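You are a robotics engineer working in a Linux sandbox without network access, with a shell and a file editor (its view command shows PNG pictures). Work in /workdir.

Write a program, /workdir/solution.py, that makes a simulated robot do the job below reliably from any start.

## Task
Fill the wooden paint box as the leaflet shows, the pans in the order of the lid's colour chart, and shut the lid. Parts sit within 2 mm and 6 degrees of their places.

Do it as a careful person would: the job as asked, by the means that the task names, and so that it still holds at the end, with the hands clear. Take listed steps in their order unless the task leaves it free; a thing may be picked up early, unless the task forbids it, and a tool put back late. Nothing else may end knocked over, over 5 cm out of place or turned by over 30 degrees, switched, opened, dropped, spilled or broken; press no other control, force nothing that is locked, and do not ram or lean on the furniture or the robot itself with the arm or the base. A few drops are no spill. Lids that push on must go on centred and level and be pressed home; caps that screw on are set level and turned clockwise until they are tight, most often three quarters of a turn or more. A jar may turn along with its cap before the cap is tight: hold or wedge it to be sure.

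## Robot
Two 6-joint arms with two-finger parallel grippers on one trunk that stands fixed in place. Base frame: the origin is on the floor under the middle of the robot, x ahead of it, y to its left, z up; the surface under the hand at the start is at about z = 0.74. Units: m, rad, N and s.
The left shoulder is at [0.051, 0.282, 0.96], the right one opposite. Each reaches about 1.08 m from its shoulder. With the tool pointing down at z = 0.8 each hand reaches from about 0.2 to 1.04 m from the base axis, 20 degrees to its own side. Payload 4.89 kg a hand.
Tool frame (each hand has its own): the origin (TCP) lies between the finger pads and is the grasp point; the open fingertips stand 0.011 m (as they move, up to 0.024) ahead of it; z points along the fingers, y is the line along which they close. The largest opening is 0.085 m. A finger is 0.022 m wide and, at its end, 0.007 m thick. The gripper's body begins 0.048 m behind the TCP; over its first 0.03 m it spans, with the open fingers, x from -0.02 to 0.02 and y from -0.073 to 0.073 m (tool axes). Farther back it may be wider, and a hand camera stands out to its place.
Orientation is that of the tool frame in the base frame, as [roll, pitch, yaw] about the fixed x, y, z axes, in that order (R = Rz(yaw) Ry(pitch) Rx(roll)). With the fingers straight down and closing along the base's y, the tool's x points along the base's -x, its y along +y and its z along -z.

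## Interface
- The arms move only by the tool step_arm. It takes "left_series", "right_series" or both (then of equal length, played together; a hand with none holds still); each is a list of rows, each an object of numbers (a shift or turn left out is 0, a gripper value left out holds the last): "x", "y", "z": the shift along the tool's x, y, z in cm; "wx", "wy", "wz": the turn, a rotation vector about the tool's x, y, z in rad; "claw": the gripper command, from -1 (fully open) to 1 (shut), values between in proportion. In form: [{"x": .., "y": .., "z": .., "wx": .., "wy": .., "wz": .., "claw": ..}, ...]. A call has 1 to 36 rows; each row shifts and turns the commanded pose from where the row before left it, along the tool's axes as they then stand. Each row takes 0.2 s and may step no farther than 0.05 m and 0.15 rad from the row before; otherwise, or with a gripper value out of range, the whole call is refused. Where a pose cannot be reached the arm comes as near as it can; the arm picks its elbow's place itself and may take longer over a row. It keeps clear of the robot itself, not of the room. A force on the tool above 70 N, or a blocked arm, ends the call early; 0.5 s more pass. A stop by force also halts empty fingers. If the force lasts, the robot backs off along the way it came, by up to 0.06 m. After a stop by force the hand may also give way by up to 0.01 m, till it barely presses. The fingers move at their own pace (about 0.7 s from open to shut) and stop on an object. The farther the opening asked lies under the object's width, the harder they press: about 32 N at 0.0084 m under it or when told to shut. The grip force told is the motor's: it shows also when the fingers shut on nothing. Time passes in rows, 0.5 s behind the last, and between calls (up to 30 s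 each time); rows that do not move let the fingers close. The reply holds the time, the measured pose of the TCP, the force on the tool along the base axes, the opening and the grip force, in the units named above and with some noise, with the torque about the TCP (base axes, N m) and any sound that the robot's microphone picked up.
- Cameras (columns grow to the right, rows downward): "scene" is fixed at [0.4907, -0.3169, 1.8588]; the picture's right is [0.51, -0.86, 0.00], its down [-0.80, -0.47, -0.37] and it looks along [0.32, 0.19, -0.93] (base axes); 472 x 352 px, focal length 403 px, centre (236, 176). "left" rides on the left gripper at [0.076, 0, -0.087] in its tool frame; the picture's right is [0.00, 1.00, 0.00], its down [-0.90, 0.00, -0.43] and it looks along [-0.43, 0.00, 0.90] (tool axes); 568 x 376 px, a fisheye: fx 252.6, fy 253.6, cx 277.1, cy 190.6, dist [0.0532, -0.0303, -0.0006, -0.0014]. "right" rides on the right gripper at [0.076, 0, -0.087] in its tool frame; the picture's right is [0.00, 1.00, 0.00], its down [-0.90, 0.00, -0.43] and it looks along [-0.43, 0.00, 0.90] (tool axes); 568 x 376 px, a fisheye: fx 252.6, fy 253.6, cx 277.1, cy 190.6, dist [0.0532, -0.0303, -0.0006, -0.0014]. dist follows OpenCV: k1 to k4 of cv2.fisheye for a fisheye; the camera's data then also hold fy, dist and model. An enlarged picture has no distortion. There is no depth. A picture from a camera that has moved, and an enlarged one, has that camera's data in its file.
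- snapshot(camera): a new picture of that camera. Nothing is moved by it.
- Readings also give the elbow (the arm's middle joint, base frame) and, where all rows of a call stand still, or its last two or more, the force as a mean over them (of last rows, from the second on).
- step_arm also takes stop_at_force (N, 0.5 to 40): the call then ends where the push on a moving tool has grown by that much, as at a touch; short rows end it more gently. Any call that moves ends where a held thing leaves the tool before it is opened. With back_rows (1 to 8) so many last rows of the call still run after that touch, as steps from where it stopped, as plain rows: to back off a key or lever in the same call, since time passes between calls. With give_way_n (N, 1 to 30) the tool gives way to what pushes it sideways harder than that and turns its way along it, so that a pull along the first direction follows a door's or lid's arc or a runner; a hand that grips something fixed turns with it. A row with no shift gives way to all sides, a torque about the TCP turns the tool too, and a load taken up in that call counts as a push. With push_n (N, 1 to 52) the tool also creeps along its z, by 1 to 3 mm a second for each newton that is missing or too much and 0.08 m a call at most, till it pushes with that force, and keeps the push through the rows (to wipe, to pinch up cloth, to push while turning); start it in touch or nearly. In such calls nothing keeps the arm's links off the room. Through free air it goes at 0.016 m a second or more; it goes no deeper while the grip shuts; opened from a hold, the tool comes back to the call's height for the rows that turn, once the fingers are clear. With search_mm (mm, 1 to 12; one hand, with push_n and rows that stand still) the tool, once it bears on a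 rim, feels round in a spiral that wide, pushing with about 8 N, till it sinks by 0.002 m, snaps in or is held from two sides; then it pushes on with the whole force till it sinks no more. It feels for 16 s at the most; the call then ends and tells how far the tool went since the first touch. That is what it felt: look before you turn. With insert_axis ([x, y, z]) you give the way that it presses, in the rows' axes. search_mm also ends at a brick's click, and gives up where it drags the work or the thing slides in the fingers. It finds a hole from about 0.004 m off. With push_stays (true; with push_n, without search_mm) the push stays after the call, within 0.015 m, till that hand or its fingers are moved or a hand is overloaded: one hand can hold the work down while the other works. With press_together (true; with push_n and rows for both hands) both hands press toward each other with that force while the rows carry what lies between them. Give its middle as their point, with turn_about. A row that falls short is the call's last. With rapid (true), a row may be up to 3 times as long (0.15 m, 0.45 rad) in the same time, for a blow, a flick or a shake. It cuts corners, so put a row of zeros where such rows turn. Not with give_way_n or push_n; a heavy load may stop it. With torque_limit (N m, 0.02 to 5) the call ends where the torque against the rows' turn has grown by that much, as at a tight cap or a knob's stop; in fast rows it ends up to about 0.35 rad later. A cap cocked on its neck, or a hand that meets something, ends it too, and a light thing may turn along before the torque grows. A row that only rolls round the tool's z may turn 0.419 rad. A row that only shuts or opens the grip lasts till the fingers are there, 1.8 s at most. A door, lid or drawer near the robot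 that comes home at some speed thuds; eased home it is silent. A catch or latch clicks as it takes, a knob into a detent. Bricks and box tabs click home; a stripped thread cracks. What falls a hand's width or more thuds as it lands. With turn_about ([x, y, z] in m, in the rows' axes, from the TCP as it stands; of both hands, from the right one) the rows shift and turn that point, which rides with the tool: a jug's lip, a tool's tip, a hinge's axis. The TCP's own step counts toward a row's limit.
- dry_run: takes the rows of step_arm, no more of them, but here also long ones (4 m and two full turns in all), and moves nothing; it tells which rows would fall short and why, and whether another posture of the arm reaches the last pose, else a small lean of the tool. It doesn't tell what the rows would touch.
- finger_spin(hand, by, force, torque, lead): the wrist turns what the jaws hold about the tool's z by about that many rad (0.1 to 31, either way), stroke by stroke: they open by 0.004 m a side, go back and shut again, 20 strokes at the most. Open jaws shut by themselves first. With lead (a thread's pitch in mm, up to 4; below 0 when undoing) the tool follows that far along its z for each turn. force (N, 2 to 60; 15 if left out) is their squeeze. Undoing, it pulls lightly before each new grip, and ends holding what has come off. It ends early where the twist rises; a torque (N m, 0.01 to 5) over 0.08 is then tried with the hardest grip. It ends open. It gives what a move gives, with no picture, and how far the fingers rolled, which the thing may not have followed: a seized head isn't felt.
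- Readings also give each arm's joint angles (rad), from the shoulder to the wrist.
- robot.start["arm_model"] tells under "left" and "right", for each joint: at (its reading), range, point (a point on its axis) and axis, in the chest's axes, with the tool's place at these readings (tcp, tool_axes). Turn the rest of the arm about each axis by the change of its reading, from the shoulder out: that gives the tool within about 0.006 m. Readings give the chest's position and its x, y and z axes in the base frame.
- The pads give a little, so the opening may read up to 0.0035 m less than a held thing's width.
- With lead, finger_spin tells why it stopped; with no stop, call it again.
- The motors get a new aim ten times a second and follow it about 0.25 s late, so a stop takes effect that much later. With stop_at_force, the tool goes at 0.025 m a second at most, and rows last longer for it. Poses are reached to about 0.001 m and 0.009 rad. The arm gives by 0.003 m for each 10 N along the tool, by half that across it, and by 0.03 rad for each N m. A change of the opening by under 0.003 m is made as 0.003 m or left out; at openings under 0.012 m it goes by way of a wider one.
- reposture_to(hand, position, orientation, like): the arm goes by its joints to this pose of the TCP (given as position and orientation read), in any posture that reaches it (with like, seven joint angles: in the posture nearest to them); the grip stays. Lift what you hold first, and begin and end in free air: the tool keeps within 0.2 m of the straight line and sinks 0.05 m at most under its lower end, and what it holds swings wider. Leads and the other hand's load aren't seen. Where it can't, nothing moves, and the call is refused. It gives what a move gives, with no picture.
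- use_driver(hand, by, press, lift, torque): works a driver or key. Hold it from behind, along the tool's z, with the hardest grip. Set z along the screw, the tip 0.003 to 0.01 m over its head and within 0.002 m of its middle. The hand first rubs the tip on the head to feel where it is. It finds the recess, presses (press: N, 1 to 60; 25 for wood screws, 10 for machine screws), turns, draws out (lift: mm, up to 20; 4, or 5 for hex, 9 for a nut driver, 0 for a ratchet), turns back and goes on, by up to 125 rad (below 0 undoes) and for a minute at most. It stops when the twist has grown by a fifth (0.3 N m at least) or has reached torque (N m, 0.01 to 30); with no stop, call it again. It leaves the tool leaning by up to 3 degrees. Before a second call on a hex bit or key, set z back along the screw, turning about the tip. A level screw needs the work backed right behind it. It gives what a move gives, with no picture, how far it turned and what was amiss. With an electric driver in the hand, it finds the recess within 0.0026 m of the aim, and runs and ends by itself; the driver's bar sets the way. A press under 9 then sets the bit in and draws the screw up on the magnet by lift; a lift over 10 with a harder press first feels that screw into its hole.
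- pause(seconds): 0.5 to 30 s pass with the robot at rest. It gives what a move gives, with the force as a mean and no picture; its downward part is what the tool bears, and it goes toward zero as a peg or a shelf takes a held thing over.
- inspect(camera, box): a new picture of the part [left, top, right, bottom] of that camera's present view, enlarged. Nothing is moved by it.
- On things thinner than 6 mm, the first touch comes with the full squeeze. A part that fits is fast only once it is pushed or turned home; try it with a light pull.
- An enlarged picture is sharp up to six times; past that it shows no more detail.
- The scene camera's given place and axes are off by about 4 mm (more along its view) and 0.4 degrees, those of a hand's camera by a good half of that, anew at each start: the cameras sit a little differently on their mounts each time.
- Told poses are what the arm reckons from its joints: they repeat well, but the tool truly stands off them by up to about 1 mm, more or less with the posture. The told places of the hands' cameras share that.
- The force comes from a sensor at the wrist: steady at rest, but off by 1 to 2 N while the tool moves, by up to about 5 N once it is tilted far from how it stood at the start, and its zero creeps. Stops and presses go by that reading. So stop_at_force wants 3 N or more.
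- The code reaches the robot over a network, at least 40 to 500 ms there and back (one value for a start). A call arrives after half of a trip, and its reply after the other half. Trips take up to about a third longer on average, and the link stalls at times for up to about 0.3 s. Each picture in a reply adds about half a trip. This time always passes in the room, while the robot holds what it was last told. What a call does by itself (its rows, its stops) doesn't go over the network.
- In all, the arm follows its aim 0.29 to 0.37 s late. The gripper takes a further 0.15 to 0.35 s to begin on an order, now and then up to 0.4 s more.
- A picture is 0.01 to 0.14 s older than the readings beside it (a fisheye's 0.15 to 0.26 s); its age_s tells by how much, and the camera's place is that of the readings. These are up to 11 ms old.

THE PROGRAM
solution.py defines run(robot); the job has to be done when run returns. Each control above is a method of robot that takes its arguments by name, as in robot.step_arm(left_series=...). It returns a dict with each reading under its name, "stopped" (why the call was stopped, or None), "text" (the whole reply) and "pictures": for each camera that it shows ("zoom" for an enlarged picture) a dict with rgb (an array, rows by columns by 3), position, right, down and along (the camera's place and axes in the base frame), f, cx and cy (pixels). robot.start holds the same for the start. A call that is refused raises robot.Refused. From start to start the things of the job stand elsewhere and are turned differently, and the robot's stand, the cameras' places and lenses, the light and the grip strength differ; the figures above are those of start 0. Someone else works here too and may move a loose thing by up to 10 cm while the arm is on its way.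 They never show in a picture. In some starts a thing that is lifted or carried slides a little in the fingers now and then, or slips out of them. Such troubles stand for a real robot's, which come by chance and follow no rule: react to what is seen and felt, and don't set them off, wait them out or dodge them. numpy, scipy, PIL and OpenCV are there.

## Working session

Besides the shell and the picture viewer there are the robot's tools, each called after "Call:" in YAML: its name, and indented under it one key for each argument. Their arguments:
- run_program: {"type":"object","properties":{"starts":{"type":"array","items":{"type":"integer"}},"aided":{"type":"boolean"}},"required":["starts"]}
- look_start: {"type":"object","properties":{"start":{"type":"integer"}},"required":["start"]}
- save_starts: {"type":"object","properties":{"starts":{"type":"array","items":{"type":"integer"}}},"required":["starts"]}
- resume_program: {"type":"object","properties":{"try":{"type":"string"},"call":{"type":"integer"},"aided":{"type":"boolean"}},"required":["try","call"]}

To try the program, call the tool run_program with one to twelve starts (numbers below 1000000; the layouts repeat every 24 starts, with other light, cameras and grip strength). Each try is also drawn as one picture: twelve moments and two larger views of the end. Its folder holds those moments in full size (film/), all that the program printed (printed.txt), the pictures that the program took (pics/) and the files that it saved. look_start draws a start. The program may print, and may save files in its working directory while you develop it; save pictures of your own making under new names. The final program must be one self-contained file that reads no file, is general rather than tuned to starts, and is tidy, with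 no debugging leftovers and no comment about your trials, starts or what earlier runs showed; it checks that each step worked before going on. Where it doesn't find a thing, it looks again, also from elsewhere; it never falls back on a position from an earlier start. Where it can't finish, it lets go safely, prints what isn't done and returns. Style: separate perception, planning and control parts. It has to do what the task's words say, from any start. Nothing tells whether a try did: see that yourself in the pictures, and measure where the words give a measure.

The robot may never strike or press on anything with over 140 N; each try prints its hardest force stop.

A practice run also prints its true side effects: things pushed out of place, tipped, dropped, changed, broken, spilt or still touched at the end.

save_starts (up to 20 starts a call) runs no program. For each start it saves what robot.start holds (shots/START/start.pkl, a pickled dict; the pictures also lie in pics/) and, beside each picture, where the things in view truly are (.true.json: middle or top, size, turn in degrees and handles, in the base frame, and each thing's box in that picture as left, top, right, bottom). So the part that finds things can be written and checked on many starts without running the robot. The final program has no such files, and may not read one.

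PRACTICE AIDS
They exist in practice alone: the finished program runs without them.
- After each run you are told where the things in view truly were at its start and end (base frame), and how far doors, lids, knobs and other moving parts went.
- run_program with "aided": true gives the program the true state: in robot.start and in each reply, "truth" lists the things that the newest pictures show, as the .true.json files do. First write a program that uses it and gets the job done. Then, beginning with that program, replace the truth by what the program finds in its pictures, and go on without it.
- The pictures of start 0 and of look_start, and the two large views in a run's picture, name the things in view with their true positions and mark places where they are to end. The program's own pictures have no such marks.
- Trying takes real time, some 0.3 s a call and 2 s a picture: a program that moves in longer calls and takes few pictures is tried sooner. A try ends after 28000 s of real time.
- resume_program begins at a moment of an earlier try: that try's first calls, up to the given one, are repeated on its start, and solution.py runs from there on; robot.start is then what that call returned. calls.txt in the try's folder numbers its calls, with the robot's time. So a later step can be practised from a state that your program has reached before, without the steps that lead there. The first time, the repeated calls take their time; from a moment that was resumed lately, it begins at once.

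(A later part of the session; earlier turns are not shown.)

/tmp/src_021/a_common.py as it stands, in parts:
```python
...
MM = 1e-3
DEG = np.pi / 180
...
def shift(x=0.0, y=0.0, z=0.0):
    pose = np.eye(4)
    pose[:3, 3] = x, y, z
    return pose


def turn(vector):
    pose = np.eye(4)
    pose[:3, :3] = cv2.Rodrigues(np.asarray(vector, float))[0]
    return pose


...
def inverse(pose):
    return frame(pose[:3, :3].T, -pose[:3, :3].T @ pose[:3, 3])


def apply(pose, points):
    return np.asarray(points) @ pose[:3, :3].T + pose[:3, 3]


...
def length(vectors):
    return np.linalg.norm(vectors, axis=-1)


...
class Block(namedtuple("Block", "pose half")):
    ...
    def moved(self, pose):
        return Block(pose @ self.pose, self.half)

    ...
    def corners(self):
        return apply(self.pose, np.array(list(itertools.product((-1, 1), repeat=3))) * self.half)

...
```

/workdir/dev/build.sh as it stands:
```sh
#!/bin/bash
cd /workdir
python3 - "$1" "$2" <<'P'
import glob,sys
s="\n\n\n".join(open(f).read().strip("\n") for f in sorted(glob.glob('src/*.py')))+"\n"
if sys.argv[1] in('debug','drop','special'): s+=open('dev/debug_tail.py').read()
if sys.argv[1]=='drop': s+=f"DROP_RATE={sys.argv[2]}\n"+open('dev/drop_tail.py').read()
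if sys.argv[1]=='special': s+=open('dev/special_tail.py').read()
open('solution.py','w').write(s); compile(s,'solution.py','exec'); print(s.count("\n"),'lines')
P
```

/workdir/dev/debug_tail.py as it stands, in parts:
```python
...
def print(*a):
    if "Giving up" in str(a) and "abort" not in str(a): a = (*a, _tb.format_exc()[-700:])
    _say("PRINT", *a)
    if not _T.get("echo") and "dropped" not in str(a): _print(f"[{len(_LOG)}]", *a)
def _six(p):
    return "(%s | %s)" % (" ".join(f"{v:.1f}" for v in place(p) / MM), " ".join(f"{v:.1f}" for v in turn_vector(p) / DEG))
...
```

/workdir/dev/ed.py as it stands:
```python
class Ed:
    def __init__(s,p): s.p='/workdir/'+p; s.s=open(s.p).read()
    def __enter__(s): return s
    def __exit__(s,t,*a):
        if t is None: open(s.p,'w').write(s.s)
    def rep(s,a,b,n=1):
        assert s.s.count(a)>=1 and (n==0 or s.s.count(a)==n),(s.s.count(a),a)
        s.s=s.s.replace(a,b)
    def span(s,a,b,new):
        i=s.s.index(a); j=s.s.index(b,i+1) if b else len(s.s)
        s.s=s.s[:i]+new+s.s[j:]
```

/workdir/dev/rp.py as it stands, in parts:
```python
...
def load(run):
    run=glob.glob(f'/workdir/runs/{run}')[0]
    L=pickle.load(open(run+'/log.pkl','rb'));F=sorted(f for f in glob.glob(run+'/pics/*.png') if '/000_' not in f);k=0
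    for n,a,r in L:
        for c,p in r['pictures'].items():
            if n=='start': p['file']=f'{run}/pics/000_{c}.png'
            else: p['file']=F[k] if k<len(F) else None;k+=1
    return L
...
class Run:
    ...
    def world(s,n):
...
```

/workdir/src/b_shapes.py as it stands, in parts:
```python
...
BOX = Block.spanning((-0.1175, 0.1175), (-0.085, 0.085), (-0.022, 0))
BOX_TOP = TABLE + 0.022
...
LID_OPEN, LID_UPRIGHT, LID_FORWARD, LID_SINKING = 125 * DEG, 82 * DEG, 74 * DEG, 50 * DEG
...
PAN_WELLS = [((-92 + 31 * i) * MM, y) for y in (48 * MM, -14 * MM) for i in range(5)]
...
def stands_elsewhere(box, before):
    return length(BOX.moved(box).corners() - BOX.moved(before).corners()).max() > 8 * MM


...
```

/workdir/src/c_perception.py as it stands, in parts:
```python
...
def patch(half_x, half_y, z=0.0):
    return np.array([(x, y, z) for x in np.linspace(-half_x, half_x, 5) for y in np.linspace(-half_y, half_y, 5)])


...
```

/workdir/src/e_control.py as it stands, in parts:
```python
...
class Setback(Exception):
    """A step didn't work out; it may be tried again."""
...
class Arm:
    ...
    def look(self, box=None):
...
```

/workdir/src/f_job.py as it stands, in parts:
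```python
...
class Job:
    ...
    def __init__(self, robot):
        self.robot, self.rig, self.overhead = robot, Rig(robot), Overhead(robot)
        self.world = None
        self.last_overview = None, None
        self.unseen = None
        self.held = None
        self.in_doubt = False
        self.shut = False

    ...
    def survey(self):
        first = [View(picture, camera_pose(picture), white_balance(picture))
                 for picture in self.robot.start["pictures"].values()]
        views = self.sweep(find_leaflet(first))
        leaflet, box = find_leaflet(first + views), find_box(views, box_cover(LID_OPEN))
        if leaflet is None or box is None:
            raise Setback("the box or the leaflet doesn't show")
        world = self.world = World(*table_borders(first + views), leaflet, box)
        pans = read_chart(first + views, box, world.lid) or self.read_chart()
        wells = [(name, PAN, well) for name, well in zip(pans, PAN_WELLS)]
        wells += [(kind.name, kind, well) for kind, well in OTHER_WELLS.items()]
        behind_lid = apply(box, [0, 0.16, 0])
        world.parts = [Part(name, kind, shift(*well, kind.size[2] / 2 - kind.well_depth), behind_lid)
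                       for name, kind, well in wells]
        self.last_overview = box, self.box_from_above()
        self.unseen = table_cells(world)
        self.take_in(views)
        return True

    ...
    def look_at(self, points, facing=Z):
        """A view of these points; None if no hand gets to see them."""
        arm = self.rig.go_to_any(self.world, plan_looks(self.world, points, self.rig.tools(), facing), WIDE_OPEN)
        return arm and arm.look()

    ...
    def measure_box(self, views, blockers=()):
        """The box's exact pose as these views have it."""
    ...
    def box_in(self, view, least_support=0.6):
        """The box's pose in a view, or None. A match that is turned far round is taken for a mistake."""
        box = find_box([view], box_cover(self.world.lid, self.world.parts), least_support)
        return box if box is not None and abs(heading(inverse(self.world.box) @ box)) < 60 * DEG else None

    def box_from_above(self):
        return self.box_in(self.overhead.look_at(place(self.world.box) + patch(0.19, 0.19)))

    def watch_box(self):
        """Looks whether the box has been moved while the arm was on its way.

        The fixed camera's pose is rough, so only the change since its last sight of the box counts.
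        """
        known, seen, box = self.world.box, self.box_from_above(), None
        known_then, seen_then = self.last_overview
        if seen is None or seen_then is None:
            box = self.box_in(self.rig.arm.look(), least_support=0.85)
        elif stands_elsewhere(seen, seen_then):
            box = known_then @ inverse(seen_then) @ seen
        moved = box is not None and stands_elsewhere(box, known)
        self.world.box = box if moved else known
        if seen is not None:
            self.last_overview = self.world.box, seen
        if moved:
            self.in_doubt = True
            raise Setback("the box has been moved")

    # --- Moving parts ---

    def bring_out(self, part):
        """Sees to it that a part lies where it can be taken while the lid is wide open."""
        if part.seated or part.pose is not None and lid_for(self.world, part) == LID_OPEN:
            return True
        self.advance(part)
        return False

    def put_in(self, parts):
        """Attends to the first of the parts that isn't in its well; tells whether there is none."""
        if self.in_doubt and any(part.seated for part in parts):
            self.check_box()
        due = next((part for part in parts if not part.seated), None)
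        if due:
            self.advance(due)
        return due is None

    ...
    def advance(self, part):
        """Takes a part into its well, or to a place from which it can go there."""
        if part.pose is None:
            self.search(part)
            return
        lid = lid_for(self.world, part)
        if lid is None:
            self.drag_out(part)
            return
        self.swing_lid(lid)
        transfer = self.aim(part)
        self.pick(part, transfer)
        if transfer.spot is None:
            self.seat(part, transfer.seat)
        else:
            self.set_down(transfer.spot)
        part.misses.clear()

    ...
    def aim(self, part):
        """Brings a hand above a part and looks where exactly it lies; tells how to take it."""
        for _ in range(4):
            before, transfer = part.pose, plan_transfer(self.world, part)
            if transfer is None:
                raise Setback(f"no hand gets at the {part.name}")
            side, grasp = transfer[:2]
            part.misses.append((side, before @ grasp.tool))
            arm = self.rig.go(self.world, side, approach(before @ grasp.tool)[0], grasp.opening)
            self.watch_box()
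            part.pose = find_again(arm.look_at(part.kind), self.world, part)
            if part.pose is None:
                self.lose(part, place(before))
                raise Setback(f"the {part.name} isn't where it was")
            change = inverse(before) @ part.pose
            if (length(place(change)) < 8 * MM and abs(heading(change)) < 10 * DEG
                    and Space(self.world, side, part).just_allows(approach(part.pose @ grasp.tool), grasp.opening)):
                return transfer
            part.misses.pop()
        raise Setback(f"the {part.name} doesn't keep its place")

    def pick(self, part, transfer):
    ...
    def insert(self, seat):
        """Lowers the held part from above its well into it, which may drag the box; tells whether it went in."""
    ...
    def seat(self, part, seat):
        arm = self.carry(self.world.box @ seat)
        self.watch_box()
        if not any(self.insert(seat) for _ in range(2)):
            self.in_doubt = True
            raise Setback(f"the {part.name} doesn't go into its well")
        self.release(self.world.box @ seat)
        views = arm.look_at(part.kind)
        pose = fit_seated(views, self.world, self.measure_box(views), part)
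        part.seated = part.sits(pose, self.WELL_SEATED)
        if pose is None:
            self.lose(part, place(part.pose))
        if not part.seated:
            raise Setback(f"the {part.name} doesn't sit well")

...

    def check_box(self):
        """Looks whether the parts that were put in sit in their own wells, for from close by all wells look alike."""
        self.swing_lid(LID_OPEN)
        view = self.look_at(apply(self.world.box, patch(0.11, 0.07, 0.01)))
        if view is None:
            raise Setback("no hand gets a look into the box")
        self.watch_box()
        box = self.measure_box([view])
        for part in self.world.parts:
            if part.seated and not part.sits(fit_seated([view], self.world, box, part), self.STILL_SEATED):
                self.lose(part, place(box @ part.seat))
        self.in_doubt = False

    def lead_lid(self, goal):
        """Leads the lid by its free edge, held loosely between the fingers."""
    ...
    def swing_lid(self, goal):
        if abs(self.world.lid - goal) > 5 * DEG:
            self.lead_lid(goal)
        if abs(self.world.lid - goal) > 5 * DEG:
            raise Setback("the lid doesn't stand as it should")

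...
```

Call:
run_program:
  starts: [2016,2020,2024,2017,2019,2021]

```text
start 2016: the program ran to its end; ended at 781 s after 356 calls; force stops 0; side effects: none; picture: runs/027_start2016/film.png
truly, at the start (base frame, m): wooden paint box middle [0.873, -0.013, 0.751], turned 20.0 degrees; large green pan middle [0.679, 0.326, 0.748], turned 79.0 degrees; large red pan middle [0.681, 0.19, 0.748], turned -14.0 degrees; large blue pan middle [0.8, 0.231, 0.748], turned 87.0 degrees; large yellow pan middle [0.887, 0.157, 0.748], turned -62.0 degrees; large black pan middle [0.973, 0.22, 0.748], turned 80.0 degrees; large pink pan middle [0.687, 0.093, 0.748], turned -158.0 degrees; large brown pan middle [0.722, -0.333, 0.748], turned 88.0 degrees; large teal pan middle [0.825, -0.301, 0.748], turned 108.0 degrees; large orange pan middle [0.682, -0.245, 0.748], turned -155.0 degrees; large purple pan middle [0.765, -0.175, 0.748], turned -64.0 degrees; steel water cup middle [0.695, -0.059, 0.751], turned -178.0 degrees; white wax block middle [0.94, 0.341, 0.747], turned -109.0 degrees; travel brush middle [0.909, -0.276, 0.747], turned 153.0 degrees; paint box lid middle [0.824, 0.122, 0.824], turned to 125.0 degrees (shut 0.0, open 125.0)
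truly, at the end (base frame, m): wooden paint box middle [0.873, -0.017, 0.751], turned 20.0 degrees; large green pan middle [0.85, -0.04, 0.763], turned 20.0 degrees; large red pan middle [0.828, 0.019, 0.763], turned 20.0 degrees; large blue pan middle [0.791, -0.061, 0.763], turned -161.0 degrees; large yellow pan middle [0.77, -0.002, 0.763], turned 20.0 degrees; large black pan middle [0.908, -0.019, 0.763], turned -160.0 degrees; large pink pan middle [0.858, 0.029, 0.763], turned -160.0 degrees; large brown pan middle [0.878, -0.03, 0.763], turned -160.0 degrees; large teal pan middle [0.821, -0.05, 0.763], turned -160.0 degrees; large orange pan middle [0.8, 0.008, 0.763], turned 20.0 degrees; large purple pan middle [0.886, 0.04, 0.763], turned 20.0 degrees; steel water cup middle [0.936, 0.055, 0.761], turned -23.0 degrees; white wax block middle [0.956, -0.002, 0.764], turned -160.0 degrees; travel brush middle [0.893, -0.075, 0.765], turned -94.0 degrees
truly, parts that move: paint box lid turns from 0 (shut) to 125 (open) degrees: 125 at the start, -0 to 125 on the way, -0 at the end
[50] fake yellow pan (0.0 -62.0 0.0 | 0.0 0.0 0.0) blind
[60] Trying again: the box has been moved.
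[94] fake orange pan (31.0 -62.0 0.0 | 0.0 0.0 0.0) 
[96] Trying again: the box has been moved.
[176] fake blue pan (31.0 0.0 0.0 | 0.0 0.0 0.0) 
[178] Trying again: the box has been moved.
[357] The box is filled and shut.
cpu 161s sim 781s calls 357

start 2020: the program ran to its end; ended at 742 s after 360 calls; force stops 0; side effects: none; picture: runs/027_start2020/film.png
truly, at the start (base frame, m): wooden paint box middle [0.882, -0.095, 0.751], turned 3.0 degrees; large green pan middle [0.57, 0.205, 0.748], turned -79.0 degrees; large red pan middle [0.779, 0.063, 0.748], turned 82.0 degrees; large blue pan middle [0.639, 0.155, 0.748], turned -96.0 degrees; large black pan middle [0.815, 0.175, 0.748], turned -145.0 degrees; large pink pan middle [0.687, -0.149, 0.748], turned 147.0 degrees; large brown pan middle [0.72, -0.232, 0.748], turned -180.0 degrees; large teal pan middle [0.551, -0.204, 0.748], turned 35.0 degrees; large orange pan middle [0.624, -0.292, 0.748], turned 22.0 degrees; large purple pan middle [0.781, -0.451, 0.748], turned 51.0 degrees; steel water cup middle [0.705, -0.407, 0.751], turned 95.0 degrees; white wax block middle [0.629, 0.031, 0.747], turned 117.0 degrees; travel brush middle [0.801, -0.297, 0.747], turned 146.0 degrees; paint box lid middle [0.875, 0.049, 0.824], turned to 125.0 degrees (shut 0.0, open 125.0)
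truly, at the end (base frame, m): wooden paint box middle [0.881, -0.094, 0.751], turned 2.0 degrees; large green pan middle [0.851, -0.109, 0.763], turned -178.0 degrees; large red pan middle [0.849, -0.046, 0.763], turned -178.0 degrees; large blue pan middle [0.79, -0.11, 0.763], turned -178.0 degrees; large yellow pan middle [0.787, -0.048, 0.763], turned 2.0 degrees; large black pan middle [0.913, -0.107, 0.763], turned 2.0 degrees; large pink pan middle [0.881, -0.045, 0.763], turned -178.0 degrees; large brown pan middle [0.883, -0.107, 0.763], turned -178.0 degrees; large teal pan middle [0.821, -0.109, 0.763], turned 2.0 degrees; large orange pan middle [0.819, -0.047, 0.763], turned 2.0 degrees; large purple pan middle [0.911, -0.044, 0.763], turned 2.0 degrees; steel water cup middle [0.963, -0.045, 0.761], turned 142.0 degrees; white wax block middle [0.965, -0.105, 0.764], turned 2.0 degrees; travel brush middle [0.883, -0.156, 0.765], turned -113.0 degrees
truly, parts that move: paint box lid turns from 0 (shut) to 125 (open) degrees: 125 at the start, -0 to 125 on the way, -0 at the end
[64] fake yellow pan (93.0 0.0 0.0 | 0.0 0.0 0.0) blind
[64] Trying again: the left arm has no clear way.
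[78] Trying again: the box has been moved.
[109] fake orange pan (62.0 -62.0 0.0 | 0.0 0.0 0.0) 
[111] Trying again: the box has been moved.
[236] fake green pan (62.0 0.0 0.0 | 0.0 0.0 0.0) 
[238] Trying again: the box has been moved.
[361] The box is filled and shut.
cpu 114s sim 742s calls 361

start 2024: the program ran to its end; ended at 662 s after 344 calls; force stops 0; side effects: none; picture: runs/027_start2024/film.png
truly, at the start (base frame, m): wooden paint box middle [0.846, -0.083, 0.751], turned 10.0 degrees; large green pan middle [0.614, 0.166, 0.748], turned -21.0 degrees; large red pan middle [0.569, -0.117, 0.748], turned 158.0 degrees; large blue pan middle [0.736, 0.091, 0.748], turned -84.0 degrees; large yellow pan middle [0.562, 0.25, 0.748], turned 129.0 degrees; large black pan middle [0.555, 0.033, 0.748], turned -176.0 degrees; large pink pan middle [0.886, 0.169, 0.748], turned 32.0 degrees; large brown pan middle [0.711, -0.304, 0.748], turned 60.0 degrees; large teal pan middle [0.657, -0.423, 0.748], turned -152.0 degrees; large orange pan middle [0.61, -0.359, 0.748], turned -45.0 degrees; large purple pan middle [0.647, -0.071, 0.748], turned 29.0 degrees; steel water cup middle [0.725, -0.232, 0.751], turned -158.0 degrees; white wax block middle [0.824, 0.197, 0.747], turned 35.0 degrees; travel brush middle [0.813, -0.326, 0.747], turned 172.0 degrees; paint box lid middle [0.821, 0.059, 0.824], turned to 125.0 degrees (shut 0.0, open 125.0)
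truly, at the end (base frame, m): wooden paint box middle [0.845, -0.084, 0.751], turned 10.0 degrees; large green pan middle [0.818, -0.103, 0.763], turned 10.0 degrees; large red pan middle [0.807, -0.042, 0.763], turned -170.0 degrees; large blue pan middle [0.757, -0.113, 0.763], turned 10.0 degrees; large yellow pan middle [0.747, -0.053, 0.763], turned -170.0 degrees; large black pan middle [0.879, -0.092, 0.763], turned -170.0 degrees; large pink pan middle [0.838, -0.037, 0.763], turned -170.0 degrees; large brown pan middle [0.848, -0.098, 0.763], turned -170.0 degrees; large teal pan middle [0.787, -0.109, 0.763], turned -170.0 degrees; large orange pan middle [0.777, -0.047, 0.763], turned 9.0 degrees; large purple pan middle [0.869, -0.031, 0.763], turned 10.0 degrees; steel water cup middle [0.919, -0.025, 0.761], turned -103.0 degrees; white wax block middle [0.929, -0.083, 0.764], turned 10.0 degrees; travel brush middle [0.856, -0.145, 0.765], turned -104.0 degrees
truly, parts that move: paint box lid turns from 0 (shut) to 125 (open) degrees: 125 at the start, -0 to 125 on the way, -0 at the end
[54] fake orange pan (31.0 -62.0 0.0 | 0.0 0.0 0.0) blind
[63] Trying again: the box isn't where it was.
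[168] fake teal pan (93.0 0.0 0.0 | 0.0 0.0 0.0) 
[171] Trying again: the box has been moved.
[204] fake green pan (31.0 0.0 0.0 | 0.0 0.0 0.0) 
[215] Trying again: the box has been moved.
[345] The box is filled and shut.
cpu 107s sim 662s calls 345

start 2017: the program ran to its end; ended at 648 s after 325 calls; force stops 0; side effects: none; picture: runs/027_start2017/film.png
truly, at the start (base frame, m): wooden paint box middle [0.803, -0.18, 0.751], turned -87.0 degrees; large green pan middle [0.715, 0.171, 0.748], turned 95.0 degrees; large red pan middle [1.009, -0.075, 0.748], turned -83.0 degrees; large blue pan middle [0.654, -0.151, 0.748], turned -173.0 degrees; large yellow pan middle [0.667, 0.016, 0.748], turned -84.0 degrees; large black pan middle [0.628, -0.067, 0.748], turned 13.0 degrees; large pink pan middle [0.755, -0.009, 0.748], turned -113.0 degrees; large brown pan middle [0.58, -0.198, 0.748], turned 5.0 degrees; large teal pan middle [0.612, -0.456, 0.748], turned -35.0 degrees; large orange pan middle [0.644, -0.28, 0.748], turned 112.0 degrees; large purple pan middle [0.896, -0.426, 0.748], turned 103.0 degrees; steel water cup middle [0.712, -0.435, 0.751], turned -39.0 degrees; white wax block middle [0.782, 0.068, 0.747], turned 175.0 degrees; travel brush middle [0.809, -0.417, 0.747], turned 177.0 degrees; paint box lid middle [0.947, -0.172, 0.824], turned to 125.0 degrees (shut 0.0, open 125.0)
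truly, at the end (base frame, m): wooden paint box middle [0.803, -0.18, 0.751], turned -87.0 degrees; large green pan middle [0.787, -0.15, 0.763], turned 93.0 degrees; large red pan middle [0.849, -0.147, 0.763], turned -87.0 degrees; large blue pan middle [0.784, -0.089, 0.763], turned -87.0 degrees; large yellow pan middle [0.846, -0.085, 0.763], turned -87.0 degrees; large black pan middle [0.791, -0.213, 0.763], turned 94.0 degrees; large pink pan middle [0.85, -0.178, 0.763], turned -87.0 degrees; large brown pan middle [0.789, -0.182, 0.763], turned 93.0 degrees; large teal pan middle [0.785, -0.119, 0.763], turned 93.0 degrees; large orange pan middle [0.847, -0.116, 0.763], turned -87.0 degrees; large purple pan middle [0.853, -0.209, 0.763], turned -87.0 degrees; steel water cup middle [0.854, -0.26, 0.761], turned -20.0 degrees; white wax block middle [0.794, -0.264, 0.764], turned 93.0 degrees; travel brush middle [0.741, -0.184, 0.765], turned 159.0 degrees
truly, parts that move: paint box lid turns from 0 (shut) to 125 (open) degrees: 125 at the start, -0 to 125 on the way, -0 at the end
[81] fake orange pan (62.0 -62.0 0.0 | 0.0 0.0 0.0) 
[83] Trying again: the box has been moved.
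[128] fake pink pan (0.0 -62.0 0.0 | 0.0 0.0 0.0) 
[130] Trying again: the box has been moved.
[160] fake purple pan (-62.0 -62.0 0.0 | 0.0 0.0 0.0) blind
[164] Trying again: the box isn't where it was.
[326] The box is filled and shut.
cpu 94s sim 648s calls 326

start 2019: the program ran to its end; ended at 704 s after 322 calls; force stops 0; side effects: none; picture: runs/027_start2019/film.png
truly, at the start (base frame, m): wooden paint box middle [0.687, 0.058, 0.751], turned 5.0 degrees; large green pan middle [0.793, 0.221, 0.748], turned 49.0 degrees; large red pan middle [0.659, 0.232, 0.748], turned -144.0 degrees; large blue pan middle [0.793, 0.308, 0.748], turned -145.0 degrees; large yellow pan middle [0.621, 0.392, 0.748], turned 96.0 degrees; large black pan middle [0.874, 0.375, 0.748], turned -13.0 degrees; large pink pan middle [1.021, 0.225, 0.748], turned -9.0 degrees; large brown pan middle [0.978, 0.023, 0.748], turned -170.0 degrees; large teal pan middle [0.641, -0.101, 0.748], turned -110.0 degrees; large orange pan middle [0.859, -0.041, 0.748], turned 176.0 degrees; large purple pan middle [0.753, -0.313, 0.748], turned -22.0 degrees; steel water cup middle [0.651, -0.219, 0.751], turned 113.0 degrees; white wax block middle [0.708, 0.361, 0.747], turned 73.0 degrees; travel brush middle [0.768, -0.172, 0.747], turned 170.0 degrees; paint box lid middle [0.674, 0.202, 0.824], turned to 125.0 degrees (shut 0.0, open 125.0)
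truly, at the end (base frame, m): wooden paint box middle [0.69, 0.061, 0.751], turned 6.0 degrees; large green pan middle [0.661, 0.045, 0.763], turned 6.0 degrees; large red pan middle [0.655, 0.106, 0.763], turned -174.0 degrees; large blue pan middle [0.599, 0.038, 0.763], turned 6.0 degrees; large yellow pan middle [0.593, 0.1, 0.763], turned 6.0 degrees; large black pan middle [0.723, 0.051, 0.763], turned 6.0 degrees; large pink pan middle [0.686, 0.109, 0.763], turned 6.0 degrees; large brown pan middle [0.692, 0.048, 0.763], turned -174.0 degrees; large teal pan middle [0.63, 0.041, 0.763], turned -174.0 degrees; large orange pan middle [0.624, 0.103, 0.763], turned -174.0 degrees; white wax block middle [0.774, 0.055, 0.764], turned -174.0 degrees; travel brush middle [0.696, 0.0, 0.765], turned -109.0 degrees
truly, parts that move: paint box lid turns from 0 (shut) to 125 (open) degrees: 125 at the start, -0 to 125 on the way, -0 at the end
[116] fake purple pan (-62.0 -62.0 0.0 | 0.0 0.0 0.0) blind
[125] Trying again: the box isn't where it was.
[167] fake teal pan (93.0 0.0 0.0 | 0.0 0.0 0.0) 
[169] Trying again: the box has been moved.
[200] fake green pan (31.0 0.0 0.0 | 0.0 0.0 0.0) 
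[202] Trying again: the box has been moved.
[323] The box is filled and shut.
cpu 89s sim 703s calls 323

start 2021: the program ran to its end; ended at 782 s after 375 calls; force stops 0; side effects: none; picture: runs/027_start2021/film.png
truly, at the start (base frame, m): wooden paint box middle [0.772, 0.031, 0.751], turned -92.0 degrees; large green pan middle [0.804, 0.349, 0.748], turned 61.0 degrees; large red pan middle [0.756, 0.189, 0.748], turned -24.0 degrees; large blue pan middle [0.794, 0.281, 0.748], turned 36.0 degrees; large yellow pan middle [0.842, 0.2, 0.748], turned 47.0 degrees; large black pan middle [0.552, 0.34, 0.748], turned 31.0 degrees; large pink pan middle [0.702, 0.246, 0.748], turned -103.0 degrees; large brown pan middle [0.614, 0.043, 0.748], turned 53.0 degrees; large teal pan middle [0.656, -0.345, 0.748], turned 177.0 degrees; large orange pan middle [0.692, -0.156, 0.748], turned 109.0 degrees; large purple pan middle [0.778, -0.132, 0.748], turned -2.0 degrees; steel water cup middle [0.751, -0.218, 0.751], turned -80.0 degrees; white wax block middle [0.711, 0.396, 0.747], turned 148.0 degrees; travel brush middle [0.924, -0.138, 0.747], turned 151.0 degrees; paint box lid middle [0.917, 0.026, 0.824], turned to 125.0 degrees (shut 0.0, open 125.0)
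truly, at the end (base frame, m): wooden paint box middle [0.745, -0.001, 0.751], turned -97.0 degrees; large green pan middle [0.735, 0.03, 0.763], turned 83.0 degrees; large red pan middle [0.797, 0.023, 0.763], turned -97.0 degrees; large blue pan middle [0.742, 0.092, 0.763], turned -97.0 degrees; large yellow pan middle [0.804, 0.084, 0.763], turned 83.0 degrees; large black pan middle [0.727, -0.031, 0.763], turned -96.0 degrees; large pink pan middle [0.793, -0.007, 0.763], turned 83.0 degrees; large brown pan middle [0.731, 0.0, 0.763], turned 83.0 degrees; large teal pan middle [0.739, 0.061, 0.763], turned -97.0 degrees; large orange pan middle [0.8, 0.054, 0.763], turned 83.0 degrees; large purple pan middle [0.789, -0.038, 0.763], turned -97.0 degrees; steel water cup middle [0.782, -0.089, 0.761], turned -72.0 degrees; white wax block middle [0.722, -0.082, 0.764], turned 84.0 degrees; travel brush middle [0.683, 0.006, 0.765], turned 149.0 degrees
truly, parts that move: paint box lid turns from 0 (shut) to 125 (open) degrees: 125 at the start, -0 to 125 on the way, -0 at the end
[61] Trying again: the yellow pan isn't where it was.
[70] fake yellow pan (93.0 0.0 0.0 | 0.0 0.0 0.0) 
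[72] Trying again: the box has been moved.
[135] fake pink pan (31.0 -62.0 0.0 | 0.0 0.0 0.0) blind
[139] Trying again: the box isn't where it was.
[163] Trying again: no hand gets at the purple pan.
[216] fake teal pan (31.0 0.0 0.0 | 0.0 0.0 0.0) 
[228] Trying again: the box has been moved.
[376] The box is filled and shut.
cpu 131s sim 782s calls 376
```

```bash
cd /workdir; t(){ echo "== $1"; awk -v a=$2 -v b=$3 '{n=substr($1,2)+0; if(n>=a&&n<=b)print}' runs/027_start$1/trace.txt | cut -c1-130; }; t 2021 28 185 | grep -v -e fit_seated -e fit_held -e HOVER -e distinct
```

```text
== 2021
[30 36s] find_box 770.7,30.4,762.0@-92.3
[30 36s] read_chart usual
[31 36s] find_box 769.8,31.7,762.0@-92.0
[31 36s] SEARCH brush [0.931 0.024 0.762]
[36 84s] find_fallen sup 0.28 0.37 max 0.54 None
[42 114s] LEAD_LID 125 -> 82
[44 122s] find_box 769.8,31.6,762.0@-92.1
[49 136s] lid_angle 81.96999601257892 sup 1.00 0.99 max 1.00
[51 141s] search 923.3,-138.1,747.0@-91.4
[51 141s] LEAD_LID 82 -> 125
[53 147s] find_box 769.7,31.6,762.0@-92.0
[58 162s] lid_angle 126.87292543675757 sup 1.00 0.52 max 1.00
[60 168s] find_box 769.7,31.6,762.0@-92.0
[61 168s] PRINT Trying again: the yellow pan isn't where it was.
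[61 168s] SEARCH yellow pan [0.842 0.2   0.748]
[63 171s] search 919.8,175.5,748.0@59.8
[65 179s] find_box 769.7,31.7,762.0@-92.0
[66 179s] PICK yellow pan left tilt 10 w38 o50 
[70 187s] PRINT fake yellow pan (93.0 0.0 0.0 | 0.0 0.0 0.0) 
[72 191s] find_box 745.1,-4.1,762.0@-97.0
[72 191s] PRINT Trying again: the box has been moved.
[75 199s] RELEASE off (-0.4 0.3 0.2 | 0.1 -0.1 -0.4) w 37.8 F [ 0.7 -0.6  1.1]
[79 205s] find_box 745.1,-4.0,762.0@-97.0
[80 205s] PICK yellow pan left tilt 0 w38 o50 
[86 216s] find_box 745.1,-4.1,762.0@-97.0
[87 216s] fit_box sup 1.00 1.00 (-0.4 1.0 -0.7 | -0.0 0.0 -0.0) 747.0,-4.9,761.3@-97.3
[89 222s] RELEASE off (0.4 -0.0 -0.1 | 0.4 -0.1 -0.0) w 37.8 F [0.4 0.  0.7]
[92 226s] fit_box sup 0.99 0.99 (-0.2 0.2 -0.7 | -0.0 0.0 0.0) 747.2,-4.9,761.3@-97.3
[95 228s] find_box False
[96 228s] find_box 746.7,-4.2,762.0@-97.3
[96 228s] fit_box sup 0.93 0.93 (-0.8 -0.6 -0.9 | -0.0 -0.0 0.0) 746.7,-4.1,761.1@-97.3
[98 232s] find_box False
[99 232s] find_box 747.5,-5.3,762.0@-97.3
[100 232s] PICK orange pan left tilt 0 w38 o50 
[106 244s] find_box 745.1,-4.1,762.0@-97.1
[107 244s] fit_box sup 0.88 0.88 (0.8 0.6 -0.8 | -0.0 0.1 -0.1) 747.2,-5.0,761.2@-97.4
[109 249s] STOP row 9 (left hand): the force on the tool changed by as much
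[110 260s] STOP row 3 (left hand): it sank and bears again, or is held from
[110 260s] wiggle_down the left tool went since the first touch: [-0.0026, 0.004, -0.0047] / stopped in row 3 (left hand): it sank
[110 260s] RELEASE off (0.7 -0.0 -0.5 | 0.3 -0.4 -0.7) w 37.8 F [2.3 1.8 1.3]
[113 263s] fit_box sup 0.93 0.93 (-0.5 0.7 -0.9 | -0.0 0.2 0.1) 745.7,-0.5,761.1@-97.3
[115 267s] find_box 743.7,0.5,762.0@-96.9
[116 267s] PICK red pan left tilt 0 w38 o50 
[122 278s] find_box 743.6,0.4,762.0@-96.9
[123 278s] fit_box sup 0.82 0.82 (0.4 0.0 -0.7 | 0.0 0.1 -0.0) 745.6,-0.8,761.3@-97.4
[125 284s] RELEASE off (0.8 -0.1 0.1 | -0.2 0.2 -0.4) w 37.8 F [0.1 0.1 0.5]
[128 287s] fit_box sup 0.83 0.82 (-0.4 0.2 -1.0 | 0.0 0.2 0.0) 745.7,-0.6,761.0@-97.3
[130 293s] find_box 743.6,0.5,762.0@-96.9
[131 293s] PICK pink pan left tilt 0 w38 o50 
[135 301s] PRINT fake pink pan (31.0 -62.0 0.0 | 0.0 0.0 0.0) blind
[137 307s] fit_box sup 0.38 0.35 None
[137 307s] SEARCH_BOX PRINT
[139 309s] find_box 745.8,0.1,762.0@-97.2
[139 309s] PRINT Trying again: the box isn't where it was.
[142 317s] STOP row 13 (left hand): the force on the tool changed by as muc
[142 317s] RELEASE off (0.1 0.1 0.2 | 0.0 -0.0 -0.2) w 37.8 F [ 0.2 -0.2  0.8]
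[147 324s] find_box False
[148 324s] find_box 745.5,0.4,762.0@-97.2
[148 324s] fit_box sup 0.89 0.88 (-0.1 -0.4 -1.0 | -0.0 0.0 -0.0) 745.4,0.3,761.0@-97.2
[150 329s] find_box 743.6,0.5,762.0@-96.8
[151 329s] PICK pink pan left tilt 0 w38 o50 
[157 340s] find_box 743.7,0.5,762.0@-96.9
[158 340s] fit_box sup 0.86 0.86 (1.0 0.6 -1.0 | 0.1 0.1 0.0) 745.9,-0.8,761.0@-97.2
[160 346s] RELEASE off (0.4 -0.1 0.5 | -0.4 0.3 0.6) w 37.8 F [ 0.8 -0.3  0.9]
[163 349s] fit_box sup 0.88 0.88 (0.6 0.3 -1.0 | 0.1 0.1 0.0) 745.9,-0.9,761.0@-97.1
[163 349s] DRAG_OUT purple pan PRINT
[163 349s] PRINT Trying again: no hand gets at the purple pan.
[163 349s] SEARCH purple pan [ 0.776 -0.128  0.748]
[165 366s] search 770.4,-145.5,748.0@172.8
[168 381s] find_box 743.6,0.5,762.0@-96.9
[169 381s] PICK purple pan right tilt 10 w26 o38 fetch
[175 397s] RELEASE off (-0.4 0.7 0.0 | 0.1 -0.2 -0.2) w 26.1 F [0.2 0.9 0.3]
[180 408s] find_box 743.6,0.5,762.0@-96.9
[181 408s] PICK purple pan left tilt 0 w38 o50 
```

```bash
cd /workdir; grep -l -e "box isn't where" -e "box has been moved" runs/*/printed.txt | xargs grep -c fake; sed -n 108,140p runs/025_start2027/calls.txt; grep -n -c . runs/025_start2027/calls.txt; cd runs/025_start2027/pics; for n in 113 114 126 127 133 140; do cut -c1-150 ${n}_zoom.json; echo; done; grep -n -e inspect -e snapshot ../calls.txt | sed -n 30,40p; ls *.png | sed -n 33,43p | tr '\n' ' '; cd /workdir; awk '{n=substr($1,2)+0; if(n>=98&&n<=126)print}' runs/026_start2027/trace.txt | cut -c1-140
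```

```text
runs/015_start17/printed.txt:0
runs/015_start18/printed.txt:0
runs/015_start20/printed.txt:0
runs/016_start17/printed.txt:0
runs/016_start18/printed.txt:0
runs/016_start20/printed.txt:0
runs/019_start120/printed.txt:0
runs/021_start1015/printed.txt:0
runs/023_start124/printed.txt:1
runs/023_start133/printed.txt:1
runs/023_start135/printed.txt:1
runs/023_start138/printed.txt:1
runs/023_start142/printed.txt:1
runs/025_start2027/printed.txt:0
runs/026_start2016/printed.txt:2
runs/026_start2018/printed.txt:3
runs/026_start2020/printed.txt:3
runs/026_start2022/printed.txt:3
runs/026_start2024/printed.txt:3
runs/026_start2027/printed.txt:3
runs/027_start2016/printed.txt:3
runs/027_start2017/printed.txt:3
runs/027_start2019/printed.txt:3
runs/027_start2020/printed.txt:3
runs/027_start2021/printed.txt:3
runs/027_start2024/printed.txt:3
108 317.9 s step_arm
109 320.5 s step_arm
110 320.6 s inspect
111 322.6 s step_arm
112 325.0 s step_arm
113 342.6 s step_arm
114 345.1 s step_arm
115 346.8 s step_arm
116 346.9 s inspect
117 352.0 s step_arm
118 356.0 s step_arm
119 356.1 s inspect
120 363.0 s step_arm
121 363.1 s inspect
122 363.6 s inspect
123 365.6 s step_arm
124 367.8 s step_arm
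125 369.8 s step_arm
126 371.9 s step_arm
127 380.0 s step_arm
128 381.1 s step_arm
129 381.2 s inspect
130 383.2 s step_arm
131 385.6 s step_arm
132 386.9 s step_arm
133 388.7 s step_arm
134 388.8 s inspect
135 393.7 s step_arm
136 398.5 s step_arm
137 398.6 s inspect
138 399.1 s inspect
139 401.1 s step_arm
140 403.3 s step_arm
701
{"position": [0.45, -0.2985, 2.1921], "right": [0.2731, -0.962, 0.0], "down": [-0.9304, -0.2641, -0.254], "along": [0.2444, 0.0694, -0.9672], "f": 112

{"position": [0.9041, 0.1079, 0.8271], "right": [0.9298, 0.3681, 0.0001], "down": [0.1643, -0.4154, 0.8946], "along": [0.3293, -0.8319, -0.4467], "f":

{"position": [0.45, -0.2985, 2.1921], "right": [0.2731, -0.962, 0.0], "down": [-0.9304, -0.2641, -0.254], "along": [0.2444, 0.0694, -0.9672], "f": 112

{"position": [0.6172, 0.0465, 0.9036], "right": [0.6183, 0.786, 0.0079], "down": [0.7071, -0.5606, 0.431], "along": [0.3432, -0.2608, -0.9023], "f": 5

{"position": [0.7642, 0.0087, 0.9028], "right": [0.9846, 0.1749, 0.0043], "down": [0.1558, -0.888, 0.4327], "along": [0.0795, -0.4253, -0.9016], "f": 

{"position": [0.7641, 0.0115, 0.898], "right": [0.9834, 0.1813, 0.0084], "down": [0.1604, -0.8899, 0.4269], "along": [0.0849, -0.4185, -0.9043], "f": 

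83:83 259.6 s inspect
84:84 260.1 s snapshot
89:89 275.5 s snapshot
92:92 286.9 s inspect
93:93 287.5 s inspect
103:103 309.3 s inspect
104:104 310.0 s inspect
110:110 320.6 s inspect
116:116 346.9 s inspect
119:119 356.1 s inspect
121:121 363.1 s inspect
103_zoom.png 104_right.png 110_right.png 113_zoom.png 114_zoom.png 126_zoom.png 127_zoom.png 133_zoom.png 140_zoom.png 143_zoom.png 146_zoom.png [100 333s] find_box 752.0,-167.6,762.0@-79.8
[101 333s] distinct yellow pan 959.5,-35.0,748.0@112.1 q601
[101 333s] PICK yellow pan left tilt 38 w38 o50 fetch
[107 349s] RELEASE off (-0.5 -0.7 -0.4 | -0.3 -0.4 -0.1) w 38.1 F [-0.5  0.5  2.9]
[111 355s] find_box 752.0,-167.6,762.0@-79.8
[112 355s] distinct yellow pan 677.9,-1.1,748.0@142.0 q772
[112 355s] PICK yellow pan left tilt 0 w38 o50 
[118 366s] HOVER
[119 366s] find_box 752.0,-167.7,762.0@-79.9
[120 366s] fit_box sup 1.00 1.00 (-1.0 -0.4 -0.5 | -0.0 0.0 0.3) 747.0,-164.1,761.5@-79.9
[120 366s] fit_held sup 1.00 1.00 max 1.00 (-0.1 0.0 -0.3 | 0.0 -0.0 0.1)
[122 371s] STOP row 9 (left hand): the force on the tool changed by as much
[123 378s] STOP row 3 (left hand): it sank and bears again, or is held from
[123 378s] wiggle_down the left tool went since the first touch: [-0.003, -0.0005, 0.0] / stopped in row 3 (left hand): it sank and bears ag
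[123 378s] RELEASE off (1.0 0.0 0.6 | -0.7 -0.1 0.1) w 38.1 F [-1.6 -0.7  1.9]
[126 381s] fit_box sup 0.98 0.98 (0.1 0.7 -0.4 | -0.0 0.0 0.5) 745.4,-165.0,761.6@-79.4
[126 381s] fit_seated yellow pan True sup 1.00 (0.1 0.3 0.0 | -0.0 0.0 -0.5)
```

```bash
cd /workdir; cat > solution.py <<'P'
def run(robot):
    for t in robot.snapshot(camera="scene")["truth"]:
        if t["name"] == "wooden paint box":
            print(t["centre"], t.get("yaw"), robot.start["left_position"], robot.start["left_contact_force"])
P
```

```text
(no output)
```

Call:
resume_program:
  try: "025_start2027"
  call: 109
  aided: true

```text
start 2027: the program ran to its end; ended at 321 s after 1 calls; force stops 0; side effects: pb yellow is still touched; picture: runs/028_start2027/film.png
truly, at the start (base frame, m): wooden paint box middle [0.747, -0.164, 0.751], turned -80.0 degrees; large green pan middle [0.649, 0.181, 0.748], turned -78.0 degrees; large red pan middle [0.875, 0.014, 0.748], turned -105.0 degrees; large blue pan middle [0.82, 0.076, 0.748], turned 78.0 degrees; large black pan middle [0.909, 0.084, 0.748], turned 1.0 degrees; large pink pan middle [0.855, 0.189, 0.748], turned -50.0 degrees; large orange pan middle [0.864, -0.524, 0.748], turned 7.0 degrees; large purple pan middle [0.754, -0.37, 0.748], turned 7.0 degrees; steel water cup middle [0.711, -0.448, 0.751], turned -64.0 degrees; white wax block middle [1.034, 0.035, 0.747], turned -22.0 degrees; travel brush middle [0.909, -0.379, 0.747], turned 174.0 degrees; paint box lid middle [0.889, -0.139, 0.824], turned to 125.0 degrees (shut 0.0, open 125.0)
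truly, at the end (base frame, m): wooden paint box middle [0.814, -0.155, 0.751], turned -78.0 degrees; large green pan middle [0.649, 0.181, 0.748], turned -78.0 degrees; large blue pan middle [0.82, 0.076, 0.748], turned 78.0 degrees; large black pan middle [0.909, 0.084, 0.748], turned 1.0 degrees; large pink pan middle [0.855, 0.189, 0.748], turned -50.0 degrees; large brown pan middle [0.587, -0.15, 0.748], turned -70.0 degrees; large teal pan middle [0.617, -0.24, 0.748], turned 25.0 degrees; large orange pan middle [0.864, -0.524, 0.748], turned 7.0 degrees; large purple pan middle [0.754, -0.37, 0.748], turned 7.0 degrees; steel water cup middle [0.711, -0.448, 0.751], turned -64.0 degrees; white wax block middle [1.034, 0.035, 0.747], turned -22.0 degrees; travel brush middle [0.909, -0.379, 0.747], turned 174.0 degrees; paint box lid middle [0.955, -0.124, 0.824], turned to 125.0 degrees (shut 0.0, open 125.0)
truly, parts that move: paint box lid turns from 0 (shut) to 125 (open) degrees: 125 at the start, 73.6 to 125 on the way, 125 at the end
[0.814, -0.155, 0.751] -78.0 [0.7783, -0.0658, 0.816] [0.0, 0.1, -0.1]
```

Call:
resume_program:
  try: "025_start2027"
  call: 108
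  aided: true

```text
start 2027: the program ran to its end; ended at 318 s after 1 calls; force stops 0; side effects: pb yellow is still touched; picture: runs/029_start2027/film.png
truly, at the start (base frame, m): wooden paint box middle [0.747, -0.164, 0.751], turned -80.0 degrees; large green pan middle [0.649, 0.181, 0.748], turned -78.0 degrees; large red pan middle [0.875, 0.014, 0.748], turned -105.0 degrees; large blue pan middle [0.82, 0.076, 0.748], turned 78.0 degrees; large black pan middle [0.909, 0.084, 0.748], turned 1.0 degrees; large pink pan middle [0.855, 0.189, 0.748], turned -50.0 degrees; large orange pan middle [0.864, -0.524, 0.748], turned 7.0 degrees; large purple pan middle [0.754, -0.37, 0.748], turned 7.0 degrees; steel water cup middle [0.711, -0.448, 0.751], turned -64.0 degrees; white wax block middle [1.034, 0.035, 0.747], turned -22.0 degrees; travel brush middle [0.909, -0.379, 0.747], turned 174.0 degrees; paint box lid middle [0.889, -0.139, 0.824], turned to 125.0 degrees (shut 0.0, open 125.0)
truly, at the end (base frame, m): wooden paint box middle [0.814, -0.155, 0.751], turned -78.0 degrees; large green pan middle [0.649, 0.181, 0.748], turned -78.0 degrees; large red pan middle [0.875, 0.014, 0.748], turned -105.0 degrees; large blue pan middle [0.82, 0.076, 0.748], turned 78.0 degrees; large yellow pan middle [0.679, 0.0, 0.792], turned -39.0 degrees; large black pan middle [0.909, 0.084, 0.748], turned 1.0 degrees; large pink pan middle [0.855, 0.189, 0.748], turned -50.0 degrees; large brown pan middle [0.587, -0.15, 0.748], turned -70.0 degrees; large teal pan middle [0.617, -0.24, 0.748], turned 25.0 degrees; large orange pan middle [0.864, -0.524, 0.748], turned 7.0 degrees; large purple pan middle [0.754, -0.37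, 0.748], turned 7.0 degrees; steel water cup middle [0.711, -0.448, 0.751], turned -64.0 degrees; white wax block middle [1.034, 0.035, 0.747], turned -22.0 degrees; travel brush middle [0.909, -0.379, 0.747], turned 174.0 degrees; paint box lid middle [0.955, -0.124, 0.824], turned to 125.0 degrees (shut 0.0, open 125.0)
truly, parts that move: paint box lid turns from 0 (shut) to 125 (open) degrees: 125 at the start, 73.6 to 125 on the way, 125 at the end
[0.814, -0.155, 0.751] -78.0 [0.6788, 0.0002, 0.8151] [0.6, -0.2, 0.0]
```

```bash
cd /workdir; export OMP_NUM_THREADS=1 OPENBLAS_NUM_THREADS=1; cat > dev/t18.py <<'P'
import sys,re; sys.path.insert(0,'/workdir/dev')
from rp import *
for d in sorted(glob.glob('runs/02[2367]_*')):
    L=pickle.load(open(d+'/log.pkl','rb'));known=corr=None;D=[];H=[];none=0
    for l in open(d+'/trace.txt'):
        if 'find_box False' in l: none+=1
        m=re.match(r'\[(\d+) .*(find_box|fit_box).* (\S+),(\S+),(\S+)@(\S+)$',l)
        if not m: continue
        b=shift(float(m[3])*MM,float(m[4])*MM,BOX_TOP)@turn(float(m[6])*DEG*Z)
        dist=lambda a,c:round(length(BOX.moved(a).corners()-BOX.moved(c).corners()).max()/MM,1)
        if known is None or m[2]=='fit_box': known=b
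        elif L[int(m[1])-1][1].get('camera')=='scene':
            if corr is not None:
                D.append(float(dist(corr@b,known)))
                if D[-1]>8: known=corr@b
            corr=known@inverse(b)
        else: H.append(float(dist(b,known)))
    print(d[5:],len(D),none,sorted(D)[-4:],sorted(H)[-3:])
P
python dev/t18.py
```

```text
022_start1009 16 13 [0.5, 0.7, 0.7, 1.1] [2.2, 2.3, 2.3]
022_start1010 11 14 [0.7, 1.0, 1.1, 1.2] [1.0, 1.5, 240.5]
022_start1011 13 17 [1.6, 1.6, 1.6, 1.9] [0.9, 1.5]
022_start1012 19 14 [1.0, 1.4, 1.5, 1.6] [1.7, 3.3, 292.2]
022_start1016 14 14 [1.1, 1.5, 1.8, 1.9] [0.8, 308.2]
022_start1019 19 16 [0.8, 0.8, 1.0, 1.1] [0.9, 0.9, 4.7]
023_start121 0 0 [] []
023_start124 13 14 [0.4, 0.6, 0.8, 2.9] []
023_start133 12 13 [1.0, 1.1, 1.8, 1.9] [1.9]
023_start135 20 1 [2.5, 2.5, 3.1, 26.5] [0.3]
023_start138 24 2 [1.0, 1.3, 1.3, 16.6] [1.5, 2.3]
023_start142 3 33 [0.3, 0.9, 1.0] [1.6, 1.6, 1.6]
026_start2016 13 3 [0.5, 0.9, 1.0, 1.8] [1.6]
026_start2018 33 8 [1.1, 1.8, 2.1, 2.3] [0.4, 0.9, 1.8]
026_start2020 39 29 [1.7, 2.1, 2.4, 62.1] [0.2]
026_start2022 22 25 [1.5, 1.9, 30.4, 31.1] [1.4, 1.4, 2.0]
026_start2024 22 27 [1.0, 1.2, 1.6, 62.4] [1.0, 1.1, 1.2]
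026_start2027 34 10 [1.6, 1.8, 1.9, 92.6] [1.5, 68.7, 69.4]
027_start2016 23 30 [2.0, 61.1, 236.9, 237.5] [1.5, 2.3, 235.1]
027_start2017 37 4 [1.5, 1.5, 1.7, 2.1] [1.2]
027_start2019 37 0 [1.6, 1.7, 2.6, 88.4] [87.3]
027_start2020 32 18 [1.4, 1.4, 1.6, 2.0] []
027_start2021 29 18 [1.7, 1.7, 30.4, 55.2] [1.2, 1.4, 2.2]
027_start2024 20 27 [0.8, 0.8, 1.7, 30.7] [0.8, 69.1, 69.3]
```

```bash
cd /workdir; python - <<'P'
import sys; sys.path.insert(0,'dev')
from ed import Ed
with Ed('src/f_job.py') as e:
    e.rep('        self.last_overview = None, None\n','        self.overhead_correction = None\n')
    e.rep('        self.last_overview = box, self.box_from_above()\n','        self.align_overhead(self.box_from_above())\n')
    e.span('    def watch_box(self):','    # --- Moving parts ---','''    def align_overhead(self, seen):
        """Notes how far off the fixed camera, whose pose is rough, sees the box."""
        if seen is not None:
            self.overhead_correction = self.world.box @ inverse(seen)

    def watch_box(self):
        """Looks whether the box has been moved while the arm was on its way."""
        seen = self.box_from_above()
        if seen is None or self.overhead_correction is None:
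            box = self.box_in(self.rig.arm.look(), least_support=0.85)
        else:
            box = self.overhead_correction @ seen
        if box is not None and stands_elsewhere(box, self.world.box):
            self.world.box, self.in_doubt = box, True
            raise Setback("the box has been moved")
        self.align_overhead(seen)

''')
    e.rep('''        if self.in_doubt and any(part.seated for part in parts):''','''        if self.in_doubt:''')
    e.rep('''        self.pick(part, transfer)
''','''        self.pick(part, transfer)
        self.watch_box()
''')
    e.rep('''        self.watch_box()
        if not any(self.insert''','''        if not any(self.insert''')
    e.span('    def check_box(self):','        for part in self.world.parts:\n            if part.seated and','''    def check_box(self):
        """Looks anew where the box stands and whether the parts in it sit in their own wells.

        It takes a view of the whole box, for from close by one well looks like the next.
        """
        self.swing_lid(LID_OPEN)
        view = self.look_at(apply(self.world.box, patch(0.11, 0.07, 0.01)))
        if view is None:
            raise Setback("no hand gets a look into the box")
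        box = self.box_in(view)
        if box is not None and stands_elsewhere(box, self.world.box):
            self.world.box, self.overhead_correction = box, None
        box = self.measure_box([view])
''')
P
cat > dev/alias_tail.py <<'P'

# ---- makes the program believe that the box stood a whole well's pitch away ----
_RNG = np.random.default_rng()
_ALIAS = {int(i) for i in _RNG.permutation(9)[:2]}
_seat = Job.seat
def _seat_alias(job, part, seat):
    W = job.world; i = W.parts.index(part)
    if i in _ALIAS:
        _ALIAS.remove(i)
        ds = [np.subtract(w, PAN_WELLS[i]) for w in PAN_WELLS[i + 1:]]
        ds = [d for d in ds if length(d) < 0.07]
        d = shift(*ds[_RNG.integers(len(ds))])
        print("fake", part.name, _six(d))
        move = W.box @ d @ inverse(W.box)
        W.box = move @ W.box
        if job.overhead_correction is not None: job.overhead_correction = move @ job.overhead_correction
    return _seat(job, part, seat)
Job.seat = _seat_alias
P
dev/build.sh debug; cat dev/alias_tail.py >> solution.py
```

```text
2325 lines
```

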